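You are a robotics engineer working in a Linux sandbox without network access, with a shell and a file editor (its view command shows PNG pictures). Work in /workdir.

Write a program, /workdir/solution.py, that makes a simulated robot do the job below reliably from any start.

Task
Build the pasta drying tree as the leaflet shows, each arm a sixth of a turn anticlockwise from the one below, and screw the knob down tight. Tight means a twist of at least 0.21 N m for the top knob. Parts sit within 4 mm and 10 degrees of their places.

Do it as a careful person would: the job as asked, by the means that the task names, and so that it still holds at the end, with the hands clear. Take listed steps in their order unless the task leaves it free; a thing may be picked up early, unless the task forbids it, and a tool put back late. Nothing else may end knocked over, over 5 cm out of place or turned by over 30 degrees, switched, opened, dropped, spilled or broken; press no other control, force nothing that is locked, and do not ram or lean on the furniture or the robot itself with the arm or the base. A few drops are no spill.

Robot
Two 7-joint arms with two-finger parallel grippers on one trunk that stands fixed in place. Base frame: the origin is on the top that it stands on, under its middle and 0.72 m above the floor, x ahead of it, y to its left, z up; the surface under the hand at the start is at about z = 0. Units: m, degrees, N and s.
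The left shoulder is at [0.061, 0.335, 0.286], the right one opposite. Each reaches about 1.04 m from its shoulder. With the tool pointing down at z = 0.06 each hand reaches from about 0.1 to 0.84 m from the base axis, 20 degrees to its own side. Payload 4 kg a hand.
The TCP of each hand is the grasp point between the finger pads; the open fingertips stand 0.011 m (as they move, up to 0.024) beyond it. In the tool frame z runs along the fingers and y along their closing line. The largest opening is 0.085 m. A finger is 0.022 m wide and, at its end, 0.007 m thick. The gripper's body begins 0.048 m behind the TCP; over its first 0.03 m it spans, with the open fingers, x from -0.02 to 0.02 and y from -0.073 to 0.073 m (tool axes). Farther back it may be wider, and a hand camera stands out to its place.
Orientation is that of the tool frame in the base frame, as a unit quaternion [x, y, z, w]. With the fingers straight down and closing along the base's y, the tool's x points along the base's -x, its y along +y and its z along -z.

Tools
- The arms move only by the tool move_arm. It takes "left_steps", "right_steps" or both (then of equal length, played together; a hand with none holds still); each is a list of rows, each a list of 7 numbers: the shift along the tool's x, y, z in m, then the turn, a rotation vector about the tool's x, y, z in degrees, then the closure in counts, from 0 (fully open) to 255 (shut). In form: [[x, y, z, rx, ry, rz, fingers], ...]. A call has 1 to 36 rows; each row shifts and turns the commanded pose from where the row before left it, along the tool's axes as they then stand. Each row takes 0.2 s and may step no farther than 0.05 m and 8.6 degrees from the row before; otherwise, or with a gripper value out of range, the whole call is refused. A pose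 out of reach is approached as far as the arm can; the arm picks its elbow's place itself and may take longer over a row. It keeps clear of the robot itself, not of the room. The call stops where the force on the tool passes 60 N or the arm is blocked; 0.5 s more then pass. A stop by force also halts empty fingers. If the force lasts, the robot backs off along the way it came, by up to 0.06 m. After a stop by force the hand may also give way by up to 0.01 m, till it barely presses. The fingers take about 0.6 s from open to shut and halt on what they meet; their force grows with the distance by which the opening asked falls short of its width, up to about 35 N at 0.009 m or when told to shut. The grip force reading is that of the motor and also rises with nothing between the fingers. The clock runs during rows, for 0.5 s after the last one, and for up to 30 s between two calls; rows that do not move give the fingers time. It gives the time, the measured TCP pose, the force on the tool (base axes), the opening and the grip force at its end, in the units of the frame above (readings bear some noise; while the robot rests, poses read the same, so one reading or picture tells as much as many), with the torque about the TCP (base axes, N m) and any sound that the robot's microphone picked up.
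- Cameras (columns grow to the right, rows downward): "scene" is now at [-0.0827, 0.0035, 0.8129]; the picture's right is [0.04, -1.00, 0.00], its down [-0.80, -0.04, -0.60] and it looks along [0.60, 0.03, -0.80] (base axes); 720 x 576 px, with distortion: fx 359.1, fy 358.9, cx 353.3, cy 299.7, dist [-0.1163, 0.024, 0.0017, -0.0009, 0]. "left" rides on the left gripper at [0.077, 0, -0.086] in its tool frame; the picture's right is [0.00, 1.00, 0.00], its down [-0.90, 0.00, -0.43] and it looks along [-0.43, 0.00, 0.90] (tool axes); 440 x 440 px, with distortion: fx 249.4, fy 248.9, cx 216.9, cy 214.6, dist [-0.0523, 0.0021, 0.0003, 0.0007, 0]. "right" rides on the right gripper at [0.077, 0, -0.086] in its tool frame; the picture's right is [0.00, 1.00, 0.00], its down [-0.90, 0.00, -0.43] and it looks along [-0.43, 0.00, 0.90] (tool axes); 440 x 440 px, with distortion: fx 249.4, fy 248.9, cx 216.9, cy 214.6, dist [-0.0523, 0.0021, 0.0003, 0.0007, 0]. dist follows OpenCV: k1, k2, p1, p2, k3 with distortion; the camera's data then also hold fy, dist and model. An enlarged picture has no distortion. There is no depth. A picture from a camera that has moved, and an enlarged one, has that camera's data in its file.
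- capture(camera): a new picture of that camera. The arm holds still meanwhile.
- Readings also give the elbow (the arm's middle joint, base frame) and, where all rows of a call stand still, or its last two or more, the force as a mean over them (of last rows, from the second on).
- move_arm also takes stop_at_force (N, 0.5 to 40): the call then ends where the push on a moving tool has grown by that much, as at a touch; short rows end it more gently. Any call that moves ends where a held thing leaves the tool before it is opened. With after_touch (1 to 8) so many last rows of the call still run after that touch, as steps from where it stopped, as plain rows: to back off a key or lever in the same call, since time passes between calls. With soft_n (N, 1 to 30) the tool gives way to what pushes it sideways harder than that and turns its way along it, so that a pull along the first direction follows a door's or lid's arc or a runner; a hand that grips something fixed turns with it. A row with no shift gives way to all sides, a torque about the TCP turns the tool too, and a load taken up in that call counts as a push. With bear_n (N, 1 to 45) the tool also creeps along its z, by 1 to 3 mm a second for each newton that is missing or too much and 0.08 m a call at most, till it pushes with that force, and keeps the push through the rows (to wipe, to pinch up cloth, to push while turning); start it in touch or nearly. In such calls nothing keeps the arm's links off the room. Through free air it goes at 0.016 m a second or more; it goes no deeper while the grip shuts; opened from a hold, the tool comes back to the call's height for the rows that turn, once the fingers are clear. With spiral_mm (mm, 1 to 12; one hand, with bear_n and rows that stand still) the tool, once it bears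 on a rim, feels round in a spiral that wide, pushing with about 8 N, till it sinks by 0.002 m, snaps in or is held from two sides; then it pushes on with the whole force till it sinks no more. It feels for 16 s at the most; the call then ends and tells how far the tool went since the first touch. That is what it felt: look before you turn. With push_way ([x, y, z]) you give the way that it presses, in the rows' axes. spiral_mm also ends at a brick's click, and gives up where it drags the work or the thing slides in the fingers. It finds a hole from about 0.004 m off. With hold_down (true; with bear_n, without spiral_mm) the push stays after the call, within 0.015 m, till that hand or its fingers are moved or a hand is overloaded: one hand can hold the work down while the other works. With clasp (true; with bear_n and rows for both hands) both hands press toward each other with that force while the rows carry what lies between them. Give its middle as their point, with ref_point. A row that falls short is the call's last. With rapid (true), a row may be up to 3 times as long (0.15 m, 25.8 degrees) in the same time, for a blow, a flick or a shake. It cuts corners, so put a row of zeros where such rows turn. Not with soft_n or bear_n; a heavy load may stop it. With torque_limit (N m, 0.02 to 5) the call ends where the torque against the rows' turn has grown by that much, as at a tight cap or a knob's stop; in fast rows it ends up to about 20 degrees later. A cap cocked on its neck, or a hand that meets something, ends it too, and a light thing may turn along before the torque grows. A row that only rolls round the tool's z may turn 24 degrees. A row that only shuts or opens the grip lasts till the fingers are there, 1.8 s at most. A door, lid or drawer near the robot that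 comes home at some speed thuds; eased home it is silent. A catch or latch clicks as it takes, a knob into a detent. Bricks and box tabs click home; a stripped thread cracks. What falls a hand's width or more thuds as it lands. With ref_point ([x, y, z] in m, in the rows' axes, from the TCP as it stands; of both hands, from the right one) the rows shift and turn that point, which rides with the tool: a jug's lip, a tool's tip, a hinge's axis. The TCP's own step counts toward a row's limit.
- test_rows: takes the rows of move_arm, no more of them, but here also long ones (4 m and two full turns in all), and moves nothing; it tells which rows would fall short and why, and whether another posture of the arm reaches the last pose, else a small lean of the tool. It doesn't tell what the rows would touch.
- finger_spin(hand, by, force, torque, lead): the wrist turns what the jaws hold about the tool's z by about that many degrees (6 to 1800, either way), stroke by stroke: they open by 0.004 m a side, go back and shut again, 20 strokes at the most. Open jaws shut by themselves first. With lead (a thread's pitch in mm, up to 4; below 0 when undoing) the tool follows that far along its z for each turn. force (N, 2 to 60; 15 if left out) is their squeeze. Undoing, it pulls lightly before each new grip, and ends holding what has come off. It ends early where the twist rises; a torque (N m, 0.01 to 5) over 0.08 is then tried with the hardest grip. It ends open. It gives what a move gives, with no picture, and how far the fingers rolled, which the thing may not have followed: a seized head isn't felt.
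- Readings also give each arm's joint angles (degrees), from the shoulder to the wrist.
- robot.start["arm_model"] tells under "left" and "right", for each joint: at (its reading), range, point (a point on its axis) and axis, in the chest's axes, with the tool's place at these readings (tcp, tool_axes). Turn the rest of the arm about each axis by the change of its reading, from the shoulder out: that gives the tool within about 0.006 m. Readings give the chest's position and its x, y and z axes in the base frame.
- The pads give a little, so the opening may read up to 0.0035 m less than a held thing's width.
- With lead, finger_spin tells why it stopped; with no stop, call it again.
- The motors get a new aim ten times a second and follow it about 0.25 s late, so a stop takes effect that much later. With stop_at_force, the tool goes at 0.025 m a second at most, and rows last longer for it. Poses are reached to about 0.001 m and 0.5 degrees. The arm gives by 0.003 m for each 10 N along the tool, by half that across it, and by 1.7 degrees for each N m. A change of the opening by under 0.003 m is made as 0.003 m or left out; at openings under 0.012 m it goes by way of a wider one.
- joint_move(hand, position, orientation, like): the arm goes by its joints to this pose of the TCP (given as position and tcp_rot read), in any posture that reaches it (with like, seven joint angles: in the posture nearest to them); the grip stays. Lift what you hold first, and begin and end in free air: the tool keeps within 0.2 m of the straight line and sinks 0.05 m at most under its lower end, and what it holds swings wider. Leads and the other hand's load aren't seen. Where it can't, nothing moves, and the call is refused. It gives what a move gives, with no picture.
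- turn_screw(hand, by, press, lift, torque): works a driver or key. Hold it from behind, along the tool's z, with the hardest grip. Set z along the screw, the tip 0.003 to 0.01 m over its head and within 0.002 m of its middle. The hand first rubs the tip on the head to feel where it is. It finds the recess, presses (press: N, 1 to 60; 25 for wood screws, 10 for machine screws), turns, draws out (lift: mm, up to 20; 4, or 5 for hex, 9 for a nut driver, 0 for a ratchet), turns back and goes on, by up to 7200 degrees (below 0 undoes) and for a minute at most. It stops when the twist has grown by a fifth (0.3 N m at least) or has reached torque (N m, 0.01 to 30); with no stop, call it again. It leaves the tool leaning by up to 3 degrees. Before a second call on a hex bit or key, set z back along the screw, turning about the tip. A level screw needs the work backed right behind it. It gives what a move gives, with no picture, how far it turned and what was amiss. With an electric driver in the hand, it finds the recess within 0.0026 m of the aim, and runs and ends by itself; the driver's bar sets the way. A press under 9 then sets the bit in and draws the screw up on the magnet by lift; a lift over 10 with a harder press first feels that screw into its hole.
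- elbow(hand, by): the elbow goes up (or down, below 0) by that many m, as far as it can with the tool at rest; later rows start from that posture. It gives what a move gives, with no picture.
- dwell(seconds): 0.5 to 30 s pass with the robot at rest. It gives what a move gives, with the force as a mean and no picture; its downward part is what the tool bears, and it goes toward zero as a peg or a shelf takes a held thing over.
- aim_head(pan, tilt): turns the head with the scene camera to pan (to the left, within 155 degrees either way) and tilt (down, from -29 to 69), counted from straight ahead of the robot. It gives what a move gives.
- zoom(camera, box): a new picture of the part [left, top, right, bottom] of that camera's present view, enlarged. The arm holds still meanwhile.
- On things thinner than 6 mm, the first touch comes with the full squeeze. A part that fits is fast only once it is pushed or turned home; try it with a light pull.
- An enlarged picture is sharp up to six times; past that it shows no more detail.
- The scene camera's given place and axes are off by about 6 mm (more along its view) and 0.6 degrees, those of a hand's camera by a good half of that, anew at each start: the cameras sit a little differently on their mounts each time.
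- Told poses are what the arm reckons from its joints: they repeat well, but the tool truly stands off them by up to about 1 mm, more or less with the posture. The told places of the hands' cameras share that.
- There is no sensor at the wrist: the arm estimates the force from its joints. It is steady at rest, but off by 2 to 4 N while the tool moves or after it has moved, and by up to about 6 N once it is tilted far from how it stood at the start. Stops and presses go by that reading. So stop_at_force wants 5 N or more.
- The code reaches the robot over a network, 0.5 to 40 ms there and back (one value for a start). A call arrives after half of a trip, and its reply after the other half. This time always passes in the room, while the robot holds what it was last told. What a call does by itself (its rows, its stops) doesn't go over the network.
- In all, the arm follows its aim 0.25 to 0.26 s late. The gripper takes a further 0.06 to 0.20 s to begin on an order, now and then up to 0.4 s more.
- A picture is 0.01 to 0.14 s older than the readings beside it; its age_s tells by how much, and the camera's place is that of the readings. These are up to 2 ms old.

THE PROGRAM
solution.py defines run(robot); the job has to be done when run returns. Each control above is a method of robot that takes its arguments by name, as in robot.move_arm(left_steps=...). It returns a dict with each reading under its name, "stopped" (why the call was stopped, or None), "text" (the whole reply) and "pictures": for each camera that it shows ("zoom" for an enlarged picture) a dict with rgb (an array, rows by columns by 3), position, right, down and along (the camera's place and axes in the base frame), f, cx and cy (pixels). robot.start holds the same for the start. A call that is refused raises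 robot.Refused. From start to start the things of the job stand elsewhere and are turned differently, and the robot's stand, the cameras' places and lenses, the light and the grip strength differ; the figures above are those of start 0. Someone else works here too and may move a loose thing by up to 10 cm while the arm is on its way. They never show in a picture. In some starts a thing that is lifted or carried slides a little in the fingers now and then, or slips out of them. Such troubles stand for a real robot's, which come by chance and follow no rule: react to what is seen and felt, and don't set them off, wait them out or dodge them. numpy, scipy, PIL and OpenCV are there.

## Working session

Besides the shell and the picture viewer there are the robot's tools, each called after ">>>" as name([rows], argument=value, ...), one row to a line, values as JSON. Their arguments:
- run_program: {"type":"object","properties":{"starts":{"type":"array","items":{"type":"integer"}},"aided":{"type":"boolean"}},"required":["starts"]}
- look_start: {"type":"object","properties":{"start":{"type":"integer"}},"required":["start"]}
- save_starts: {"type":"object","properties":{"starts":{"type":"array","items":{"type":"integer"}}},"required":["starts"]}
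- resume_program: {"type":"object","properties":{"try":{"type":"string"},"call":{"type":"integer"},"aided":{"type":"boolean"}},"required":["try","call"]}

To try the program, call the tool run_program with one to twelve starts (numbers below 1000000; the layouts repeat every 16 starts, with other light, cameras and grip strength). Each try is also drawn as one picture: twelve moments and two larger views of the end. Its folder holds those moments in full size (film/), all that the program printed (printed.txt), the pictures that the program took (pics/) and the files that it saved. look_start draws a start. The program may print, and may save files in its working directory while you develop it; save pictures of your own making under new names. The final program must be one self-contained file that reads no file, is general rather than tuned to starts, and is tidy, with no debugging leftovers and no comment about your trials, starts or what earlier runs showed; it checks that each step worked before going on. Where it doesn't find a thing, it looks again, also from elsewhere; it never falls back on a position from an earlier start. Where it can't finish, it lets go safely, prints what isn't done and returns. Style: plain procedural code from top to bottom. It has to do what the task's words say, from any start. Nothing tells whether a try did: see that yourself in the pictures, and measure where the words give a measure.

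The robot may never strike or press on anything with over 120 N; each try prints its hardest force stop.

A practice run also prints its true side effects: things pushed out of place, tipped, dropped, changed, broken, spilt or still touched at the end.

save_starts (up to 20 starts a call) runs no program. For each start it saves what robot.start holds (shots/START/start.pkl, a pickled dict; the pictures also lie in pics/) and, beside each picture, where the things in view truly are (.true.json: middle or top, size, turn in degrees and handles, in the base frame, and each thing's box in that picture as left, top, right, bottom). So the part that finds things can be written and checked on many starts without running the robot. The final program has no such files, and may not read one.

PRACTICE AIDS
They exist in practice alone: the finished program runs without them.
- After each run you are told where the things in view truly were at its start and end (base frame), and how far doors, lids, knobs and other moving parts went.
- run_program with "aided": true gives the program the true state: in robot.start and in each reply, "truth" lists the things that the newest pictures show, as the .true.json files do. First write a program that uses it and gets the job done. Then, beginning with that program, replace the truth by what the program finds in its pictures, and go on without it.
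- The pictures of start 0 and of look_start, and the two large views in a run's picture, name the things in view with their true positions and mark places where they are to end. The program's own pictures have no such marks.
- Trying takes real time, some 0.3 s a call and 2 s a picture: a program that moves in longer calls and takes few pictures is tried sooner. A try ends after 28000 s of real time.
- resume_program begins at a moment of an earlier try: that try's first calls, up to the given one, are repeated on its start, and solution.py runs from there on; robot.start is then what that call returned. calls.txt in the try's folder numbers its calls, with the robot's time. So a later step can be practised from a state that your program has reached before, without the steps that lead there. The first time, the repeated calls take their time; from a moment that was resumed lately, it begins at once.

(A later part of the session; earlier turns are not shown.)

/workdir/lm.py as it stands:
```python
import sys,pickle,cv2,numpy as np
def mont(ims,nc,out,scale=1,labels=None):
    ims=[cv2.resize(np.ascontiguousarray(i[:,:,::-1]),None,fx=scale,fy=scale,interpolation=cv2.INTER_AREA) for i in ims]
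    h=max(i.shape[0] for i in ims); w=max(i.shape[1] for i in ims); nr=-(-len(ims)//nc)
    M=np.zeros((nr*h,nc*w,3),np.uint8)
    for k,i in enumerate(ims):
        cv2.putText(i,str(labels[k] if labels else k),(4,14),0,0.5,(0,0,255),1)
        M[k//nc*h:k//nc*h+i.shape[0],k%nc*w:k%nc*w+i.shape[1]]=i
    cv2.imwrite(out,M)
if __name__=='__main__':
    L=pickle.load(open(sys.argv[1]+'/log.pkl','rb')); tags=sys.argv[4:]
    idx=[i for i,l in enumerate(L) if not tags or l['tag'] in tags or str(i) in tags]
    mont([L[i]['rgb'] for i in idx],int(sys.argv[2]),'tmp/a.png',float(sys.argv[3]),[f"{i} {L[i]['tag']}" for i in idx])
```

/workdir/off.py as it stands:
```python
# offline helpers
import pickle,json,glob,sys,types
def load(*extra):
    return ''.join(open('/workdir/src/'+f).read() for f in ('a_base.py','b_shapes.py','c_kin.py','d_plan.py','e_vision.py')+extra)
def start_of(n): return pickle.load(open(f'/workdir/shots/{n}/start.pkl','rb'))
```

```bash
cd /workdir && python - <<'E'
import pickle,sys
from lm import mont
from off import *
ids=[0,2,3,6,9,12,13,14,15]
mont([start_of(n)['pictures']['scene']['rgb'] for n in ids],3,'tmp/a.png',0.66,ids)
p=start_of(0)['pictures']['scene']; print({k:v for k,v in p.items() if k!='rgb'})
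for n in range(16):
    th=json.load(open(sorted(glob.glob(f'shots/{n}/pics/*scene*.true.json'))[0]))['things']
    print(n,[(t['name'].split()[-1],t['centre'][:2],t['yaw']) for t in th if t['name'].split()[-1] in('foot','leaflet','board')],start_of(n)['head pan, tilt'],start_of(n)['left_position'],start_of(n)['right_position'])
E
```

```text
{'position': array([-0.0827,  0.0035,  0.8129]), 'right': array([ 0.0441, -0.999 ,  0.    ]), 'down': array([-0.801 , -0.0353, -0.5976]), 'along': array([ 0.597 ,  0.0263, -0.8018]), 'f': 359.1, 'cx': 353.3, 'cy': 299.7, 'fy': 358.9, 'dist': array([-0.1163,  0.024 ,  0.0017, -0.0009,  0.    ]), 'model': 'radial', 'age_s': 0.023}
0 [('foot', [0.594, 0.147], 100.0), ('leaflet', [0.207, 0.01], 103.0)] [2.5, 53.3] [0.4867, 0.4339, 0.3566] [0.3747, -0.0341, 0.2727]
1 [('foot', [0.45, 0.075], 90.0), ('board', [0.488, -0.226], 87.0)] [5.0, 54.0] [0.4144, 0.1989, 0.3438] [0.4515, -0.0877, 0.2777]
2 [('foot', [0.52, 0.158], 89.0), ('board', [0.547, -0.192], 90.0)] [12.3, 52.6] [0.4898, 0.4118, 0.3368] [0.4411, -0.1302, 0.2899]
3 [('foot', [0.594, 0.073], 3.0), ('board', [0.528, 0.439], 80.0)] [5.5, 53.8] [0.5115, 0.3197, 0.2609] [0.4443, -0.1197, 0.2904]
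4 [('foot', [0.475, 0.113], 103.0), ('board', [0.478, -0.26], 86.0)] [6.9, 51.5] [0.4753, 0.2618, 0.2703] [0.4379, -0.1399, 0.2475]
5 [('foot', [0.541, 0.078], 165.0), ('board', [0.48, 0.405], 87.0)] [1.1, 58.0] [0.4636, 0.2828, 0.2504] [0.4441, -0.1196, 0.2835]
6 [('foot', [0.465, 0.028], 80.0), ('board', [0.466, -0.359], 90.0)] [-5.4, 53.8] [0.4232, 0.1804, 0.304] [0.4663, -0.2797, 0.3105]
7 [('foot', [0.544, 0.091], 173.0), ('board', [0.49, 0.399], 93.0)] [18.4, 44.0] [0.467, 0.2788, 0.2515] [0.4397, -0.133, 0.2842]
8 [('foot', [0.534, 0.076], 20.0), ('board', [0.468, -0.227], 89.0)] [5.1, 53.3] [0.527, 0.2418, 0.2744] [0.4482, -0.1021, 0.249]
9 [('foot', [0.534, -0.041], 29.0), ('board', [0.468, 0.278], 95.0)] [-6.0, 55.2] [0.4231, 0.1821, 0.3485] [0.4202, -0.1856, 0.3444]
10 [('foot', [0.577, 0.098], 80.0), ('board', [0.525, 0.44], 90.0)] [15.2, 42.3] [0.5146, 0.3094, 0.2985] [0.4526, -0.0822, 0.2905]
11 [('foot', [0.491, -0.023], 93.0), ('board', [0.468, -0.343], 93.0)] [-3.1, 56.4] [0.4255, 0.1748, 0.3338] [0.4933, -0.2282, 0.3047]
12 [('foot', [0.576, 0.109], -1.0), ('board', [0.545, 0.443], 88.0)] [19.3, 56.3] [0.4954, 0.3843, 0.3142] [0.4521, -0.0855, 0.3182]
13 [('foot', [0.274, 0.267], -109.0), ('board', [0.234, 0.574], 95.0), ('board', [0.247, -0.055], 92.0)] [25.9, 68.8] [0.4181, 0.6256, 0.2745] [0.3761, 0.0118, 0.3549]
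14 [('foot', [0.59, 0.147], 160.0), ('leaflet', [0.229, 0.051], 100.0)] [9.9, 51.8] [0.4439, 0.3143, 0.3038] [0.3751, -0.0236, 0.3035]
15 [('foot', [0.456, 0.115], 86.0), ('leaflet', [0.183, 0.005], 92.0)] [2.1, 53.5] [0.4101, 0.2074, 0.3213] [0.3669, -0.0785, 0.3425]
```

View /workdir/tmp/a.png

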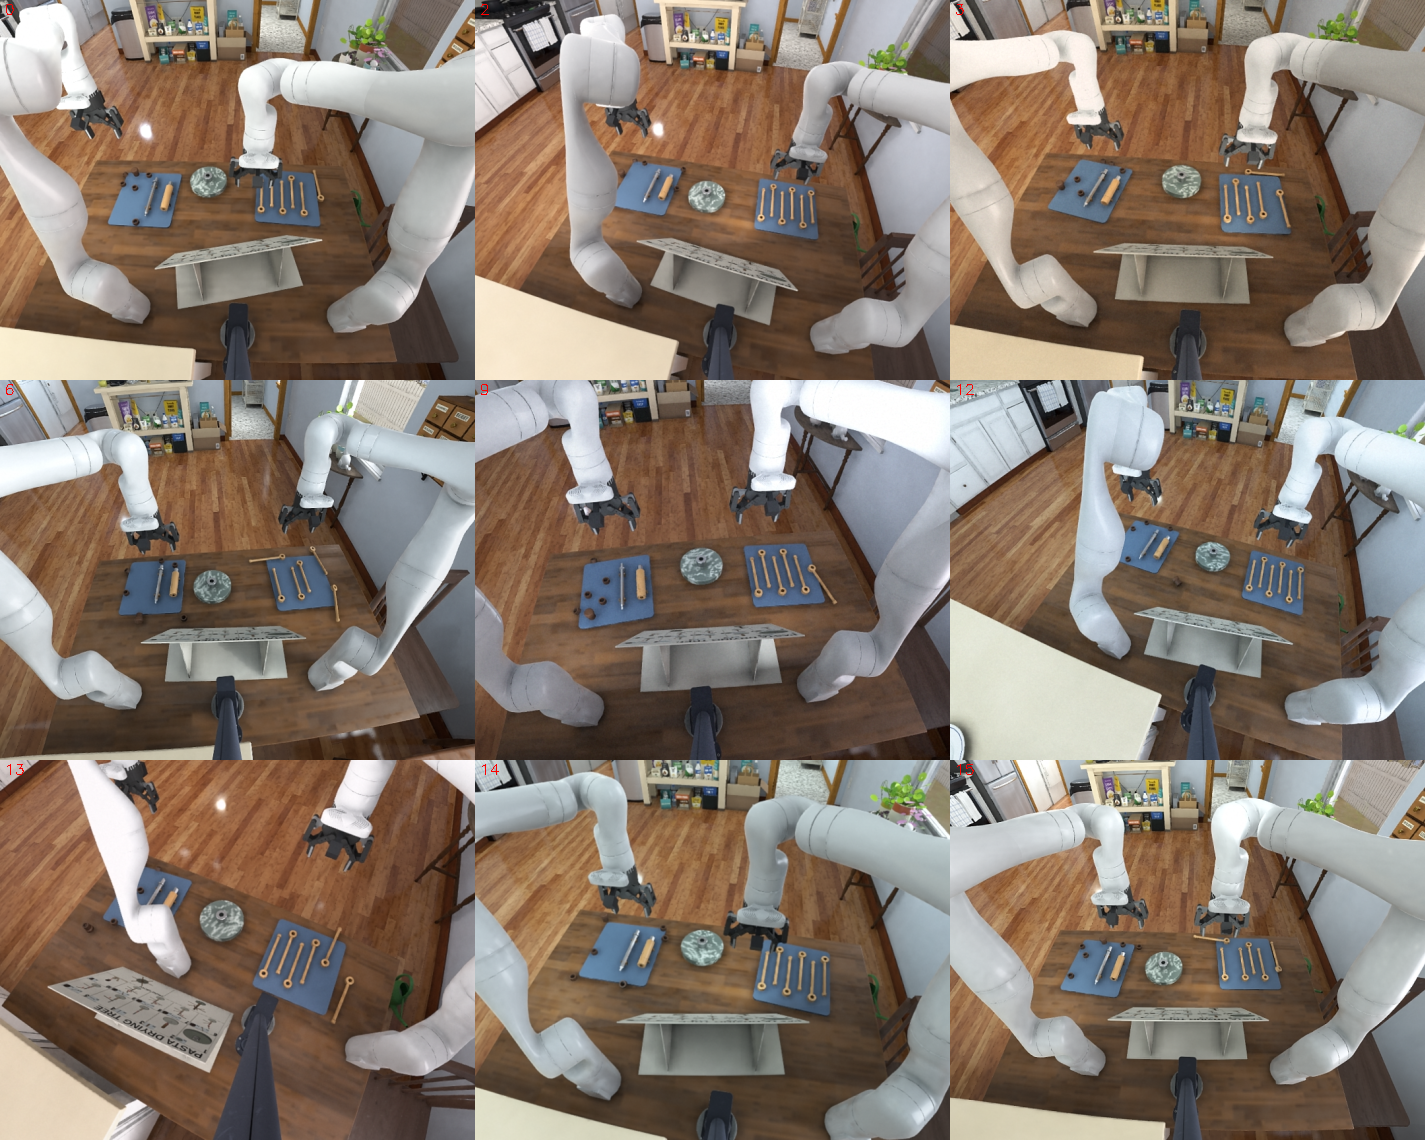

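```bash
cd /workdir && python - <<'E'
import pickle,sys,cv2,numpy as np
from lm import mont
from off import *
ims=[];lab=[]
for n,h in ((0,'left'),(0,'right'),(3,'left'),(6,'right'),(9,'left'),(12,'right'),(13,'left'),(14,'right')):
    ims.append(cv2.resize(start_of(n)['pictures'][h]['rgb'][235:365,40:400],None,fx=2,fy=2,interpolation=cv2.INTER_CUBIC)); lab.append(f'{n} {h}')
mont(ims,2,'tmp/a.png',1,lab)
print([(start_of(n)['left_finger_gap'],start_of(n)['right_finger_gap']) for n in range(16)])
print([(start_of(n)['pictures']['left']['f'],start_of(n)['pictures']['left']['cx'],start_of(n)['pictures']['right']['cy']) for n in range(16)])
E
```

```text
[(0.0851, 0.0851), (0.0851, 0.0851), (0.0852, 0.0852), (0.0852, 0.0852), (0.0853, 0.0853), (0.0851, 0.0851), (0.0852, 0.0852), (0.0853, 0.0853), (0.0851, 0.0851), (0.0853, 0.0853), (0.0853, 0.0853), (0.0853, 0.0853), (0.0851, 0.0851), (0.0852, 0.0852), (0.0853, 0.0853), (0.0851, 0.0851)]
[(249.4, 216.9, 214.6), (249.4, 216.9, 214.6), (249.4, 216.9, 214.6), (249.4, 216.9, 214.6), (249.4, 216.9, 214.6), (249.4, 216.9, 214.6), (249.4, 216.9, 214.6), (249.4, 216.9, 214.6), (249.4, 216.9, 214.6), (249.4, 216.9, 214.6), (249.4, 216.9, 214.6), (249.4, 216.9, 214.6), (249.4, 216.9, 214.6), (249.4, 216.9, 214.6), (249.4, 216.9, 214.6), (249.4, 216.9, 214.6)]
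```

View /workdir/tmp/a.png

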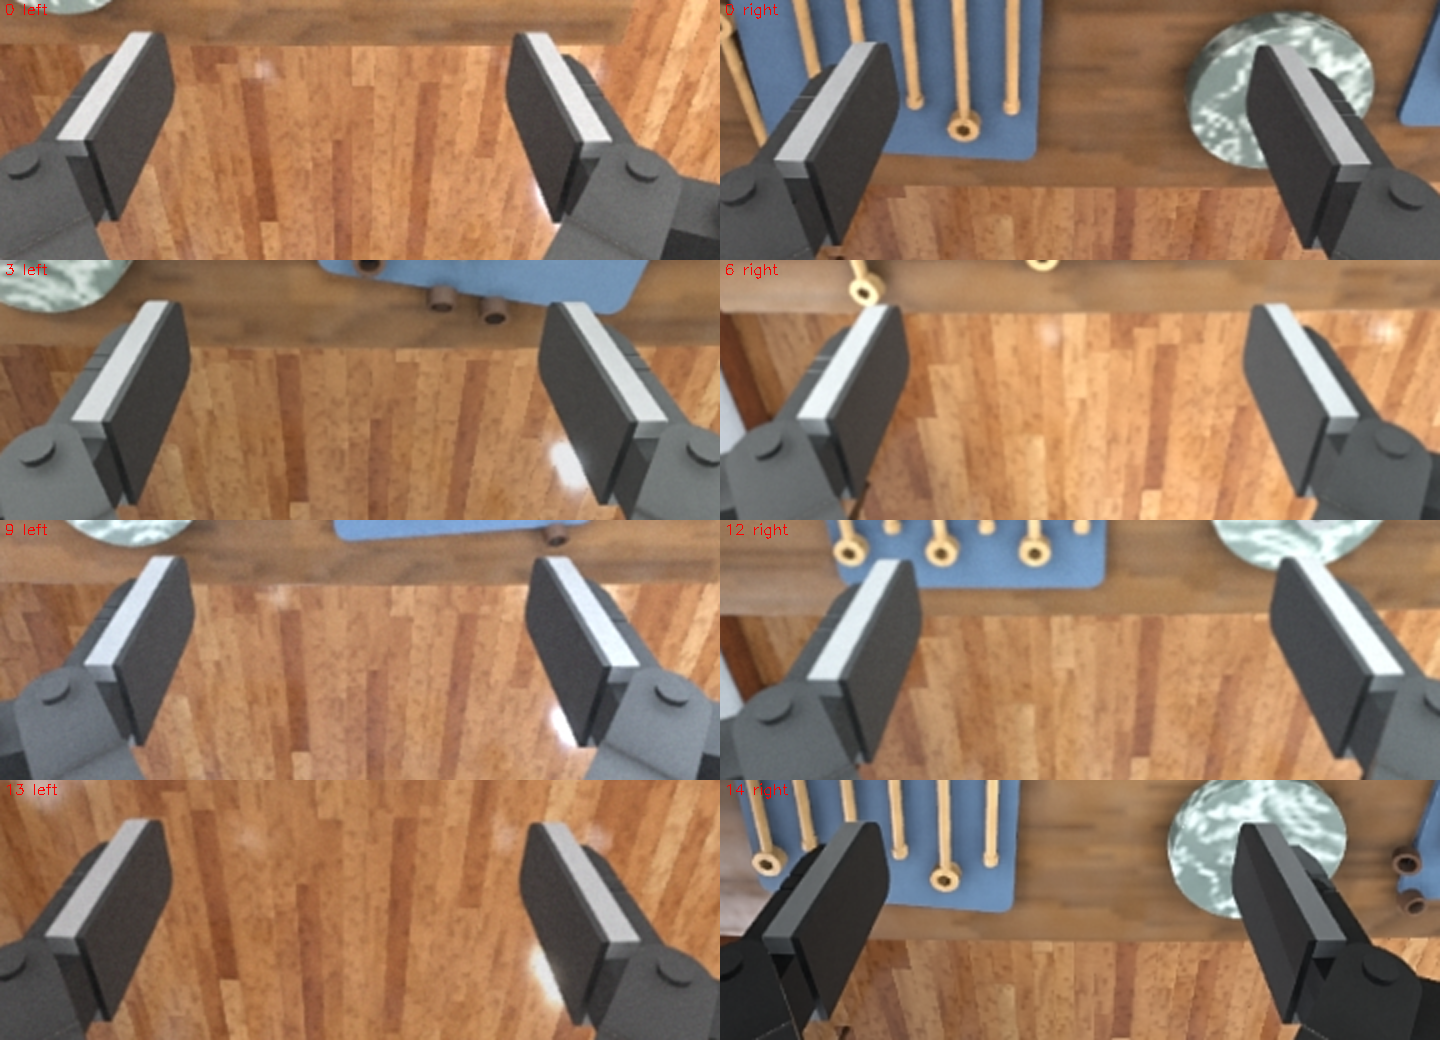

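```bash
cd /workdir && ls && wc -l src/* && cat src/a_base.py src/b_shapes.py
```

```text
build.sh
fake.py
grid.py
lm.py
lv.py
meas.py
mont.py
off.py
pics
resume.txt
runs
shots
solution.py
src
start0
tmp
   90 src/a_base.py
  102 src/b_shapes.py
  131 src/c_kin.py
   60 src/d0.py
  257 src/d_plan.py
   50 src/dev.py
   13 src/e1.py
   56 src/e2.py
   20 src/e3.py
   45 src/e4.py
   22 src/e5.py
    9 src/e6.py
  167 src/e_vision.py
  311 src/g_job.py
   53 src/k0.py
   78 src/v0.py
 1464 total
"""Builds the pasta drying tree: column, spindle, six arms with spacer rings between them, knob.

Poses are 4 x 4 matrices in the base frame. Lengths are in m and angles in degrees, but for the
outlines of parts and hands, which are in mm. A part's z is its axis, upward in the finished tree;
its x points to a corner of its hexagon, which on a drying arm is the way of the rod.
"""
import cv2
import numpy as np
from numpy.linalg import inv, norm
from scipy.optimize import least_squares
from scipy.spatial.distance import cdist
from scipy.spatial.transform import Rotation

X, Y, Z = np.eye(3)
HANDS = ("left", "right")
OTHER = {"left": "right", "right": "left"}

now = {}      # the robot and its latest readings
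arms = {}     # for each hand: its arm's geometry, its camera, its grip and what it holds
world = {}    # the mats, the leaflet, the foot, the loose parts and the parts built in


class Setback(Exception):
    """A step did not work and has to be tried afresh."""


# ---------------------------------------------------------------- geometry

def unit(v):
    return v / np.maximum(norm(v, axis=-1, keepdims=True), 1e-12)


def wrap(angle, period=360):
    return (angle + period / 2) % period - period / 2


def grid(*values):
    """All combinations of the values, as one flat array for each."""
    return [v.ravel() for v in np.meshgrid(*values, indexing="ij")]


def pose(rotation=np.eye(3), place=(0, 0, 0)):
    rotation, place = np.asarray(rotation, float), np.asarray(place, float)
    T = np.zeros(np.broadcast_shapes(rotation.shape[:-2], place.shape[:-1]) + (4, 4))
    T[..., :3, :3], T[..., :3, 3], T[..., 3, 3] = rotation, place, 1
    return T


def shift(x=0.0, y=0.0, z=0.0):
    return pose(place=np.stack(np.broadcast_arrays(x, y, z), -1))


def turn(axis, angle):
    a = np.radians(np.asarray(angle, float))[..., None, None]
    K = np.cross(np.eye(3), axis)
    return pose(np.eye(3) + np.sin(a) * K + (1 - np.cos(a)) * (K @ K))


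def nudge(x):
    """The pose for a shift x[:3] and a rotation vector x[3:] in radians."""
    return pose(Rotation.from_rotvec(x[3:]).as_matrix(), x[:3])


def carry(T, points):
    return points @ np.swapaxes(T[..., :3, :3], -1, -2) + T[..., None, :3, 3]


def heading(T):
    return np.degrees(np.arctan2(T[..., 1, 0], T[..., 0, 0]))


def lean(T):
    return np.degrees(np.arccos(np.clip(T[..., 2, 2], -1, 1)))


def apart(A, B):
    """The distance and the angle between two poses."""
    angle = np.degrees(Rotation.from_matrix(A[:3, :3].T @ B[:3, :3]).magnitude())
    return norm(A[:3, 3] - B[:3, 3]), angle


def upright(place, angle):
    return pose(place=place) @ turn(Z, angle)


def pointing(azimuth, tilt):
    """The tool tilted from straight down toward an azimuth; at a positive tilt its camera is on top."""
    return turn(Z, azimuth) @ turn(Y, -np.asarray(tilt, float)) @ turn(X, 180)


# ---------------------------------------------------------------- the shapes of the parts

def lathe(profile, sides=60, at=np.eye(4)):
    """A round or hexagonal surface from (radius, height) pairs; a profile that runs down is a hole.

    The first and the last stretch of the profile only give the faces that adjoin the surface.
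    Each sample of its edges has a point, a direction and the normals of the two faces there.
    """
    r, z = np.array(profile, float).T / 1000
    half = np.pi / sides
    a = np.arange(sides) * 2 * half
    to_corner = np.stack([np.cos(a), np.sin(a), 0 * a], 1) / (np.cos(half) if sides == 6 else 1)
    to_face = np.stack([np.cos(a + half), np.sin(a + half), 0 * a], 1)
    corner = r[:, None, None] * to_corner + z[:, None, None] * Z
    normal = unit(np.diff(z)[:, None, None] * to_face - np.diff(r)[:, None, None] * Z)
    lines = [(corner[i], np.roll(corner[i], -1, 0), normal[i - 1], normal[i]) for i in range(1, len(r) - 1)]
    lines += [(corner[i], corner[i + 1], np.roll(normal[i], 1, 0), normal[i])
              for i in range(1, len(r) - 2) if z[i] != z[i + 1]]
    samples = []
    for p, q, one, two in lines:
        length = norm(q[0] - p[0])
        count = max(1, round(length / (0.0012 if length < 0.03 else 0.0024)))
        samples += [np.stack([p + (k + 0.5) / count * (q - p), unit(q - p), one, two]) for k in range(count)]
    edges = np.concatenate(samples, 1) @ at[:3, :3].T
    edges[0] += at[:3, 3]
    hole = z[-1] < z[0]
    order = slice(-2, 0, -1) if hole else slice(1, -1)
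    return dict(edges=edges, r=r[order], z=z[order], sides=sides, back=inv(at), hole=hole)


def hex_hole(radius, top, bottom, through=False):
    return lathe([(radius + 1, top), (radius, top), (radius, bottom), (radius + 1 if through else 0, bottom)], 6)


def hex_peg(radius):
    return lathe([(0, -26), (radius - 1.3, -26), (radius, -23), (radius, 0), (radius + 1, 0)], 6)


def spindle_shaft(start):
    return lathe([(6, start - 1), (6, start), (6, 158.3), (2.8, 166), (0, 166)], 6)


THREAD = lathe([(0, 166), (2.85, 166), (2.85, 174), (2.1, 175), (0, 175)], 18)
KNOB_CAP = [(11 + 5 * np.cos(a), 33 + 5 * np.sin(a)) for a in np.radians(np.arange(0, 91, 18))]
SHAPES = {
    "foot": [lathe([(20, -27.5), (19, -27.5), (19, -0.8), (18.2, 0), (0, 0)]), hex_hole(8.25, 0, -27)],
    "column": [lathe([(0, 0), (15, 0), (15, 114.2), (14.2, 115), (0, 115)]), hex_peg(8), hex_hole(6.25, 115, 88)],
    "spindle": [lathe([(0, 0), (13, 0), (13, 4), (0, 4)]), hex_peg(6), spindle_shaft(4), THREAD],
    "tip": [spindle_shaft(145), THREAD],
    "arm": [lathe([(0, -7), (13.2, -7), (14, -6.2), (14, 6.2), (13.2, 7), (0, 7)]), hex_hole(6.35, 7, -7, True),
            lathe([(5, 12), (5, 13), (5, 147.5), (6.8, 149), (6.8, 157.5), (6.4, 158.9), (5.5, 159.7), (4.3, 160),
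                   (0, 160)], 30, turn(Y, 90))],
    "ring": [lathe([(0, -7), (12.5, -7), (12.5, 7), (0, 7)]), lathe([(9, 7), (8.5, 7), (8.5, -7), (9, -7)], 48)],
    "knob": [lathe([(0, 0), (12.5, 0), (12.5, 24), (16, 24)] + KNOB_CAP + [(0, 38)])],
}
WIDTH = {"column": 0.030, "spindle": 0.012, "arm": 0.028, "ring": 0.025, "knob": 0.032}
SOCKET_TOP = 0.053    # the height of the foot's socket, where the column's shoulder rests
STEPS = ([("column", 0.0), ("spindle", 0.115)]
         + [("ring" if k % 2 else "arm", 0.126 + 0.014 * k) for k in range(11)]
         + [("knob", 0.273)])    # the leaflet's order, with each part's height over the socket


def inside(shape, points):
    solid = np.zeros(points.shape[:-1], bool)
    for s in shape:
        x, y, z = np.moveaxis(carry(s["back"], points), -1, 0)
        r = np.maximum(abs(y), abs(y) / 2 + 0.866 * abs(x)) if s["sides"] == 6 else np.hypot(x, y)
        skin = -1e-4 if s["hole"] else 1e-4
        within = (r < np.interp(z, s["z"], s["r"]) - skin) & (z > s["z"][0] + skin) & (z < s["z"][-1] - skin)
        solid = solid & ~within if s["hole"] else solid | within
    return solid


def balls(points, radius):
    points = np.reshape(points, (-1, 3))
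    return np.column_stack([points, np.broadcast_to(radius, len(points))])


def chain(start, end, radius, pitch):
    count = int(norm(np.subtract(end, start)) / pitch) + 2
    return balls(np.linspace(start, end, count), radius)


def hoop(radius, height, thickness, count):
    a = np.arange(count) * 2 * np.pi / count
    return balls(np.stack([radius * np.cos(a), radius * np.sin(a), height + 0 * a], 1), thickness)


BULK = {    # each part as balls (x, y, z, radius), for keeping clear of it
    "foot": np.vstack([hoop(0.068, -0.04, 0.014, 24), hoop(0.04, -0.04, 0.016, 12), hoop(0.008, -0.01, 0.013, 6)]),
    "column": np.vstack([chain(0.008 * Z, 0.107 * Z, 0.016, 0.012), chain(-0.02 * Z, 0 * Z, 0.009, 0.01)]),
    "spindle": np.vstack([chain(-0.021 * Z, 0.169 * Z, 0.0072, 0.007), hoop(0.009, 0.002, 0.0045, 8)]),
    "arm": np.vstack([hoop(0.007, 0, 0.008, 6), chain(0.018 * X, 0.154 * X, 0.0065, 0.009)]),
    "ring": hoop(0.006, 0, 0.0078, 8),
    "knob": np.vstack([chain(0.009 * Z, 0.02 * Z, 0.0135, 0.01), hoop(0.008, 0.031, 0.0088, 8)]),
}


def bulk(kind, T):
    return balls(carry(T, BULK[kind][:, :3]), BULK[kind][:, 3])
```

```bash
cd /workdir && cat src/c_kin.py src/d_plan.py
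```

```text
# ---------------------------------------------------------------- the robot's body

CAMERA = pose(np.array([[0, 1, 0], [-0.9026, 0, -0.4305], [-0.4305, 0, 0.9026]]).T, (0.077, 0, -0.086))
SHUT = 0.0
OPEN = 0.085


def note(reply):
    if "left_position" in reply:
        now["readings"] = reply
    return reply


def tool(hand):
    readings = now["readings"]
    return pose(Rotation.from_quat(readings[hand + "_tcp_rot"]).as_matrix(), readings[hand + "_position"])


def joints(hand):
    return np.array(now["readings"][hand + "_joint angles"])


def opening(hand):
    return now["readings"][hand + "_finger_gap"]


def learn_arms(start):
    """Works out each arm's axes and tool with all of its joints at zero."""
    for hand in HANDS:
        model = start["arm_model"][hand]
        T = pose(np.array(start["chest axes"]).T, start["chest position"])
        points, axes = [], []
        for angle, point, axis in zip(model["at"], np.array(model["point"]), unit(np.array(model["axis"]))):
            points.append(T[:3, :3] @ point + T[:3, 3])
            axes.append(T[:3, :3] @ axis)
            T = T @ pose(place=point) @ turn(axis, -angle) @ pose(place=-point)
        arms[hand] = dict(points=np.array(points), axes=np.array(axes), limits=np.array(model["range"]),
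                          tool=T @ pose(np.array(model["tool_axes"]).T, model["tcp"]),
                          mount=np.eye(4), aim=None, asked=OPEN, load=None)


def forward(hand, q):
    """The tool's pose and the places of shoulder, elbow and wrist for joint angles q."""
    arm, T, places = arms[hand], np.eye(4), []
    for i, (point, axis) in enumerate(zip(arm["points"], arm["axes"])):
        if i % 2:
            places.append(T[..., :3, :3] @ point + T[..., :3, 3])
        T = T @ (pose(place=point) @ turn(axis, q[..., i]) @ pose(place=-point))
    return T @ arm["tool"], np.stack(places, -2)


def euler_zyz(R, sign):
    return np.degrees([np.arctan2(sign * R[..., 1, 2], sign * R[..., 0, 2]),
                       sign * np.arccos(np.clip(R[..., 2, 2], -1, 1)),
                       np.arctan2(sign * R[..., 2, 1], -sign * R[..., 2, 0])])


def inverse(hand, T, swivel, flip):
    """Joint angles for a tool pose, with the elbow swivelled from straight up and the wrist bent one way."""
    arm = arms[hand]
    heights = arm["points"][:, 2]
    upper, fore = heights[3] - heights[1], heights[5] - heights[3]
    shoulder = np.array([*arm["points"][0, :2], heights[1]])
    reach = T[..., :3, 3] - (arm["tool"][2, 3] - heights[5]) * T[..., :3, 2] - shoulder
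    length, way = norm(reach, axis=-1, keepdims=True), unit(reach)
    side = unit(np.cross(Z, way))
    angle = np.radians(swivel)[..., None]
    out = np.cross(way, side) * np.cos(angle) + side * np.sin(angle)
    cosine = np.clip((upper ** 2 + length ** 2 - fore ** 2) / (2 * upper * length), -1, 1)
    along, hinge = cosine * way + np.sqrt(1 - cosine ** 2) * out, np.cross(out, way)
    R = np.stack([np.cross(hinge, along), hinge, along], -1)
    bend = np.degrees(np.arccos(np.clip((length[..., 0] ** 2 - upper ** 2 - fore ** 2) / (2 * upper * fore), -1, 1)))
    first = euler_zyz(R, np.where((along * way)[..., :2].sum(-1) < 0, -1, 1))
    wrist = np.swapaxes(R @ turn(Y, bend)[..., :3, :3], -1, -2) @ T[..., :3, :3] @ arm["tool"][:3, :3].T
    q = np.stack(np.broadcast_arrays(*first, bend, *euler_zyz(wrist, flip)), -1)
    return q * np.round(arm["axes"][:, 1] + arm["axes"][:, 2])


def spare(hand, q):
    """How far the joint nearest to an end of its range is from it."""
    low, high = arms[hand]["limits"].T
    return np.minimum(q - low, high - q).min(-1)


def fingertip(gap):
    """How far the fingertips stand beyond the TCP at an opening."""
    return np.sqrt(0.05715 ** 2 - (gap / 2 - 0.0049) ** 2) - 0.032


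def hand_boxes(gap):
    """The hand in its tool frame as rounded boxes: middles, half sizes and radii."""
    w, tip = 500 * gap, 1000 * fingertip(gap)
    finger = [(-11, 11, w, w + 7, tip - 38, tip, 0),
              (-8, 8, w + 7, w + 14, tip - 38, tip - 7, 0),
              (-14, 14, w, w + 30, tip - 60, tip - 40, 1),
              (-19, 19, w, 66, -60, tip - 58, 1)]
    body = [(-19, 19, -74, 74, -100, -50, 2),
            (0, 0, 0, 0, -260, -132, 42),
            (-55, -30, -18, 18, -124, -84, 3),
            (81, 81, -6, 6, -100, -100, 21),
            (30, 70, -10, 10, -125, -105, 3),
            (30, 80, -46, 46, -184, -152, 5)]
    boxes = np.array(finger + [(a, b, -d, -c, e, f, r) for a, b, c, d, e, f, r in finger] + body) / 1000
    low, high = boxes[:, 0:6:2], boxes[:, 1:6:2]
    return (low + high) / 2, (high - low) / 2, boxes[:, 6]


def hand_balls(gap, pitch):
    """Balls over the hand's boxes, no farther apart than pitch."""
    found = []
    for middle, half, radius in zip(*hand_boxes(gap)):
        steps = [np.linspace(-h, h, int(np.ceil(2 * h / pitch)) + 1) for h in half]
        found.append(balls(middle + np.stack(grid(*steps), 1), radius))
    return np.vstack(found)


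LINK_RADII = np.array([0.065] * 8 + [0.055] * 5 + [0.06])


def link_points(places):
    shoulder, elbow, wrist = np.moveaxis(places[..., None, :, :], -2, 0)
    upper, fore = np.linspace(0, 1, 8)[:, None], np.linspace(0, 1, 7)[1:, None]
    return np.concatenate([shoulder + upper * (elbow - shoulder), elbow + fore * (wrist - elbow)], -2)


def arm_balls(hand, q, gap):
    T, places = forward(hand, q)
    body = hand_balls(gap, 0.025)
    return np.vstack([balls(link_points(places), LINK_RADII), balls(carry(T, body[:, :3]), body[:, 3] + 0.004)])


# ---------------------------------------------------------------- keeping clear

MAT_HALF = np.array([0.14, 0.13])
MAT_TOP = 0.008
SWIVELS, FLIPS = grid(np.arange(-75.0, 76, 15), [1, -1])


def over_mat(points):
    """How far inside the nearest mat's edge points lie; below zero outside."""
    depth = np.full(points.shape[:-1], -1.0)
    for T in world["mats"]:
        local = (points - T[:3, 3]) @ T[:3, :2]
        depth = np.maximum(depth, (MAT_HALF - abs(local)).min(-1))
    return depth


def ground(points):
    """The height to stay above: table and mats, and room for furniture behind and beside the work."""
    beyond = (points[..., 0] < -0.1) | (abs(points[..., 1] - world["middle"][1]) > 0.8)
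    return np.where(beyond, 0.25, np.where(over_mat(points) > -0.002, MAT_TOP, 0.0))


def obstacles(without=None, tree=True):
    """All that stands on the table, as balls."""
    parts = [p for p in world["loose"] + (world["built"] if tree else []) if p is not without]
    return np.vstack([world["fixed"]] + [bulk(p["kind"], p["pose"]) for p in parts])


def body_of(hand):
    """An arm as it stands now, with what it holds, as balls."""
    found, load = [arm_balls(hand, joints(hand), opening(hand))], arms[hand]["load"]
    if load:
        found.append(bulk(load["kind"], tool(hand) @ load["held"]))
    return np.vstack(found)


def load_of(hand):
    load = arms[hand]["load"]
    return bulk(load["kind"], load["held"]) if load else None


def hand_room(T, gap, things, load=None):
    """The free room round the hand, and round its load, at each of the tool poses T."""
    middle, half, radius = hand_boxes(gap)
    probes = hand_balls(gap, 1.0)
    if load is not None:
        probes = np.vstack([probes, load])
    points = carry(T, probes[:, :3])
    room = (points[..., 2] - probes[:, 3] - ground(points)).min(-1)
    for i, local in enumerate(carry(inv(T), things[:, :3])):
        near = norm(local + 0.1 * Z, axis=1) < 0.27 + things[:, 3]
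        if room[i] > 0 and near.any():
            local, size = local[near], things[near, 3:]
            out = np.maximum(abs(local[:, None] - middle) - half, 0)
            room[i] = min(room[i], (np.sqrt((out * out).sum(2)) - radius - size).min())
            if load is not None:
                room[i] = min(room[i], (cdist(local, load[:, :3]) - load[:, 3] - size).min())
    return room


def link_room(hand, places, things):
    """The free room round upper arm and forearm."""
    points = link_points(places)[..., 2:, :]
    room = (points[..., 2] - LINK_RADII[2:] - np.maximum(ground(points), 0.045)).min(-1)
    own = norm(things[:, :2] - arms[hand]["points"][0, :2], axis=1) < 0.002
    tall = things[(things[:, 2] + things[:, 3] > 0.045) & ~own]
    gaps = (cdist(points.reshape(-1, 3), tall[:, :3]) - tall[:, 3]).min(1).reshape(points.shape[:-1])
    return np.minimum(room, (gaps - LINK_RADII[2:]).min(-1))


def postures(hand, paths):
    """Joint angles for each path of tool poses in each posture, and how awkward they are."""
    q = inverse(hand, paths[:, None], SWIVELS[:, None], FLIPS[:, None])
    least = spare(hand, q).min(-1)
    straight = abs(q[..., 5]).min(-1)
    jump = abs(np.diff(q, axis=2)).max(axis=(2, 3), initial=0)
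    cost = (np.maximum(28 - least, 0) / 8) ** 2 + (np.maximum(25 - straight, 0) / 8) ** 2 + (SWIVELS / 40) ** 2
    return q, np.where((least > 6) & (straight > 6) & (jump < 50), cost, np.inf)


def options(hand, paths, gap, things, margin, load=None, start=None):
    """For each path, the best posture in which the arm keeps clear, and its cost (inf for none).

    The hand has to keep a margin at each pose of the path; the way from start adds to the cost.
    """
    q, cost = postures(hand, paths)
    if start is not None:
        cost = cost + abs(q[:, :, 0] - start).max(-1) / 70
    for i in np.flatnonzero(np.isfinite(cost).any(1)):
        if (hand_room(paths[i], gap, things, load) < margin).any():
            cost[i] = np.inf
            continue
        some = np.flatnonzero(np.isfinite(cost[i]))
        room = link_room(hand, forward(hand, q[i, some])[1], things).min(1)
        cost[i, some] += np.where(room > 0.01, np.maximum(0.05 - room, 0) * 60, np.inf)
    best = cost.argmin(1)
    rows = np.arange(len(paths))
    return q[rows, best], cost[rows, best]


def exact(hand, q, T):
    """The joint angles near q that put the tool at T."""
    def error(x):
        miss = inv(T) @ forward(hand, x)[0]
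        return np.concatenate([miss[:3, 3], 0.2 * Rotation.from_matrix(miss[:3, :3]).as_rotvec(), 2e-5 * (x - q)])
    return least_squares(error, q, max_nfev=8).x


def way_room(hand, a, b, things):
    """The free room at close steps along the straight way in joint angles from a to b."""
    sweep = abs(b - a) @ [0.8, 0.8, 0.6, 0.6, 0.4, 0.4, 0.15]
    T, places = forward(hand, np.linspace(a, b, int(np.radians(sweep) / 0.025) + 2))
    return np.minimum(link_room(hand, places, things) + 0.01, hand_room(T, opening(hand), things, load_of(hand)))


def find_way(hand, goal, things):
    """Joint angles to pass on the way to goal, found by growing a tree from each end; None if none."""
    start = joints(hand)
    ends = min(way_room(hand, q, q, things).min() for q in (start, goal))
    margin = min(0.02, ends - 0.003)

    def clear(a, b):
        return way_room(hand, a, b, things).min() >= margin

    if clear(start, goal):
        return [start, goal]
    random = np.random.default_rng(0)
    low, high = arms[hand]["limits"].T
    trees = [[[start]], [[goal]]]
    for trial in range(400):
        share = random.uniform()
        spread = np.array([30, 25, 30, 25, 30, 30, 30]) * min(0.5 + trial / 60, 2)
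        via = start + share * (goal - start) + random.normal(size=7) * spread + [0, -12, 0, -8, 0, 0, 0]
        via = np.clip(via, low + 10, high - 10)
        if way_room(hand, via, via, things).min() < margin + 0.01:
            continue
        reached = []
        for tree in trees:
            nearest = min(tree, key=lambda way: norm(way[-1] - via))
            if clear(nearest[-1], via):
                tree.append(nearest + [via])
                reached.append(tree[-1])
        if len(reached) == 2:
            way, short = reached[0] + reached[1][-2::-1], [start]
            i = 0
            while i < len(way) - 1:
                i = next(j for j in range(len(way) - 1, i, -1) if j == i + 1 or clear(way[i], way[j]))
                short.append(way[i])
            return short
    return None


# ---------------------------------------------------------------- moving

def counts(gap):
    return float(np.clip(255 * (1 - gap / OPEN), 0, 255))


def set_fingers(hand, gap):
    arms[hand]["asked"] = gap
    note(now["robot"].move_arm(**{hand + "_steps": [[0] * 6 + [counts(gap)]]}))


def glide(hand, goal, step=0.04, **how):
    """Moves the tool straight to goal; tells why the move was stopped, if it was.

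    The rows start from the pose last commanded, which the arm holds only to about a millimetre.
    """
    start, aim = tool(hand), arms[hand]["aim"]
    if aim is not None and apart(aim, start)[0] < 0.002:
        miss = inv(aim) @ start
        start = aim @ nudge(0.3 * np.concatenate([miss[:3, 3], Rotation.from_matrix(miss[:3, :3]).as_rotvec()]))
    R, way = start[:3, :3], goal[:3, 3] - start[:3, 3]
    spin = Rotation.from_matrix(R.T @ goal[:3, :3]).as_rotvec()
    count = int(np.clip(np.ceil(max(norm(way) / step, np.degrees(norm(spin)) / 7)), 1, 36))
    rows = []
    for _ in range(count):
        rows.append([*(R.T @ way / count).tolist(), *np.degrees(spin / count).tolist(), counts(arms[hand]["asked"])])
        R = R @ Rotation.from_rotvec(spin / count).as_matrix()
    stopped = note(now["robot"].move_arm(**{hand + "_steps": rows}, **how))["stopped"]
    arms[hand]["aim"] = None if stopped else goal
    return stopped


def settle(hand, goal):
    """Moves the tool to goal through free air, and once more if it misses it."""
    for _ in range(3):
        stopped = glide(hand, goal)
        if stopped:
            raise Setback(f"a move was stopped ({stopped})")
        distance, angle = apart(tool(hand), goal)
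        if distance < 0.001 and angle < 0.7:
            break


def swing(hand, a, b):
    """Goes from joint angles a to b, in pieces so short that the robot's own way is the one planned."""
    T = forward(hand, np.linspace(a, b, 9))[0]
    places = T[:, :3, 3]
    bulge = norm(places - np.linspace(places[0], places[-1], 9), axis=1).max()
    sinking = min(places[0, 2], places[-1, 2]) - places[:, 2].min()
    tipping = np.degrees(norm(np.diff(T[:, 2, :3], axis=0), axis=1).sum())
    if bulge < 0.06 and sinking < 0.03 and tipping < (50 if arms[hand]["load"] else 100):
        arms[hand]["aim"] = None
        try:
            reply = note(now["robot"].joint_move(hand=hand, position=places[-1].tolist(), like=b.tolist(),
                                                 orientation=Rotation.from_matrix(T[-1, :3, :3]).as_quat().tolist()))
        except now["robot"].Refused as refusal:
            if abs(b - a).max() < 10:
                raise Setback(f"a move was refused ({refusal})")
        else:
            if reply["stopped"]:
                raise Setback(f"a move was stopped ({reply['stopped']})")
            return
    swing(hand, a, (a + b) / 2)
    swing(hand, (a + b) / 2, b)


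def make_way(hand, keep_out):
    """Moves an empty hand aside if its arm is near any of the balls keep_out."""
    def room(q):
        body = arm_balls(hand, q, opening(hand))[3:]
        return (cdist(body[:, :3], keep_out[:, :3]) - body[:, 3:] - keep_out[:, 3]).min()

    if arms[hand]["load"] or room(joints(hand)) > 0.04:
        return
    shoulder = arms[hand]["points"][1]
    outward = np.sign(shoulder[1])
    bearing, reach, height, azimuth = grid(outward * np.arange(-20, 81, 20), [0.36, 0.48], [0.26, 0.4], [0, 90, 180, 270])
    places = turn(Z, bearing)[:, :3, 0] * reach[:, None] + shoulder * [1, 1, 0] + height[:, None] * Z
    paths = (pose(place=places) @ pointing(azimuth, 0))[:, None]
    things = np.vstack([obstacles(), body_of(OTHER[hand])])
    q, cost = options(hand, paths, opening(hand), things, 0.04, start=joints(hand))
    for i in np.argsort(cost)[:np.isfinite(cost).sum()]:
        way = find_way(hand, q[i, 0], things) if room(q[i, 0]) > 0.06 else None
        if way:
            for a, b in zip(way, way[1:]):
                swing(hand, a, b)
            return


def travel(hand, goal, q):
    """Brings the tool to goal; q holds the joint angles there and on the path that is to follow."""
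    target = exact(hand, q[0], goal)
    way = find_way(hand, target, obstacles()) or [target]
    swept = [x for a, b in zip(way, way[1:]) for x in np.linspace(a, b, 6)] + list(q)
    keep_out = [arm_balls(hand, x, opening(hand))[3:] for x in swept]
    if arms[hand]["load"]:
        keep_out += [bulk(arms[hand]["load"]["kind"], forward(hand, x)[0] @ arms[hand]["load"]["held"]) for x in swept]
    make_way(OTHER[hand], np.vstack(keep_out))
    way = find_way(hand, target, np.vstack([obstacles(), body_of(OTHER[hand])]))
    if not way:
        raise Setback("no clear way for the arm")
    for a, b in zip(way, way[1:]):
        swing(hand, a, b)
```

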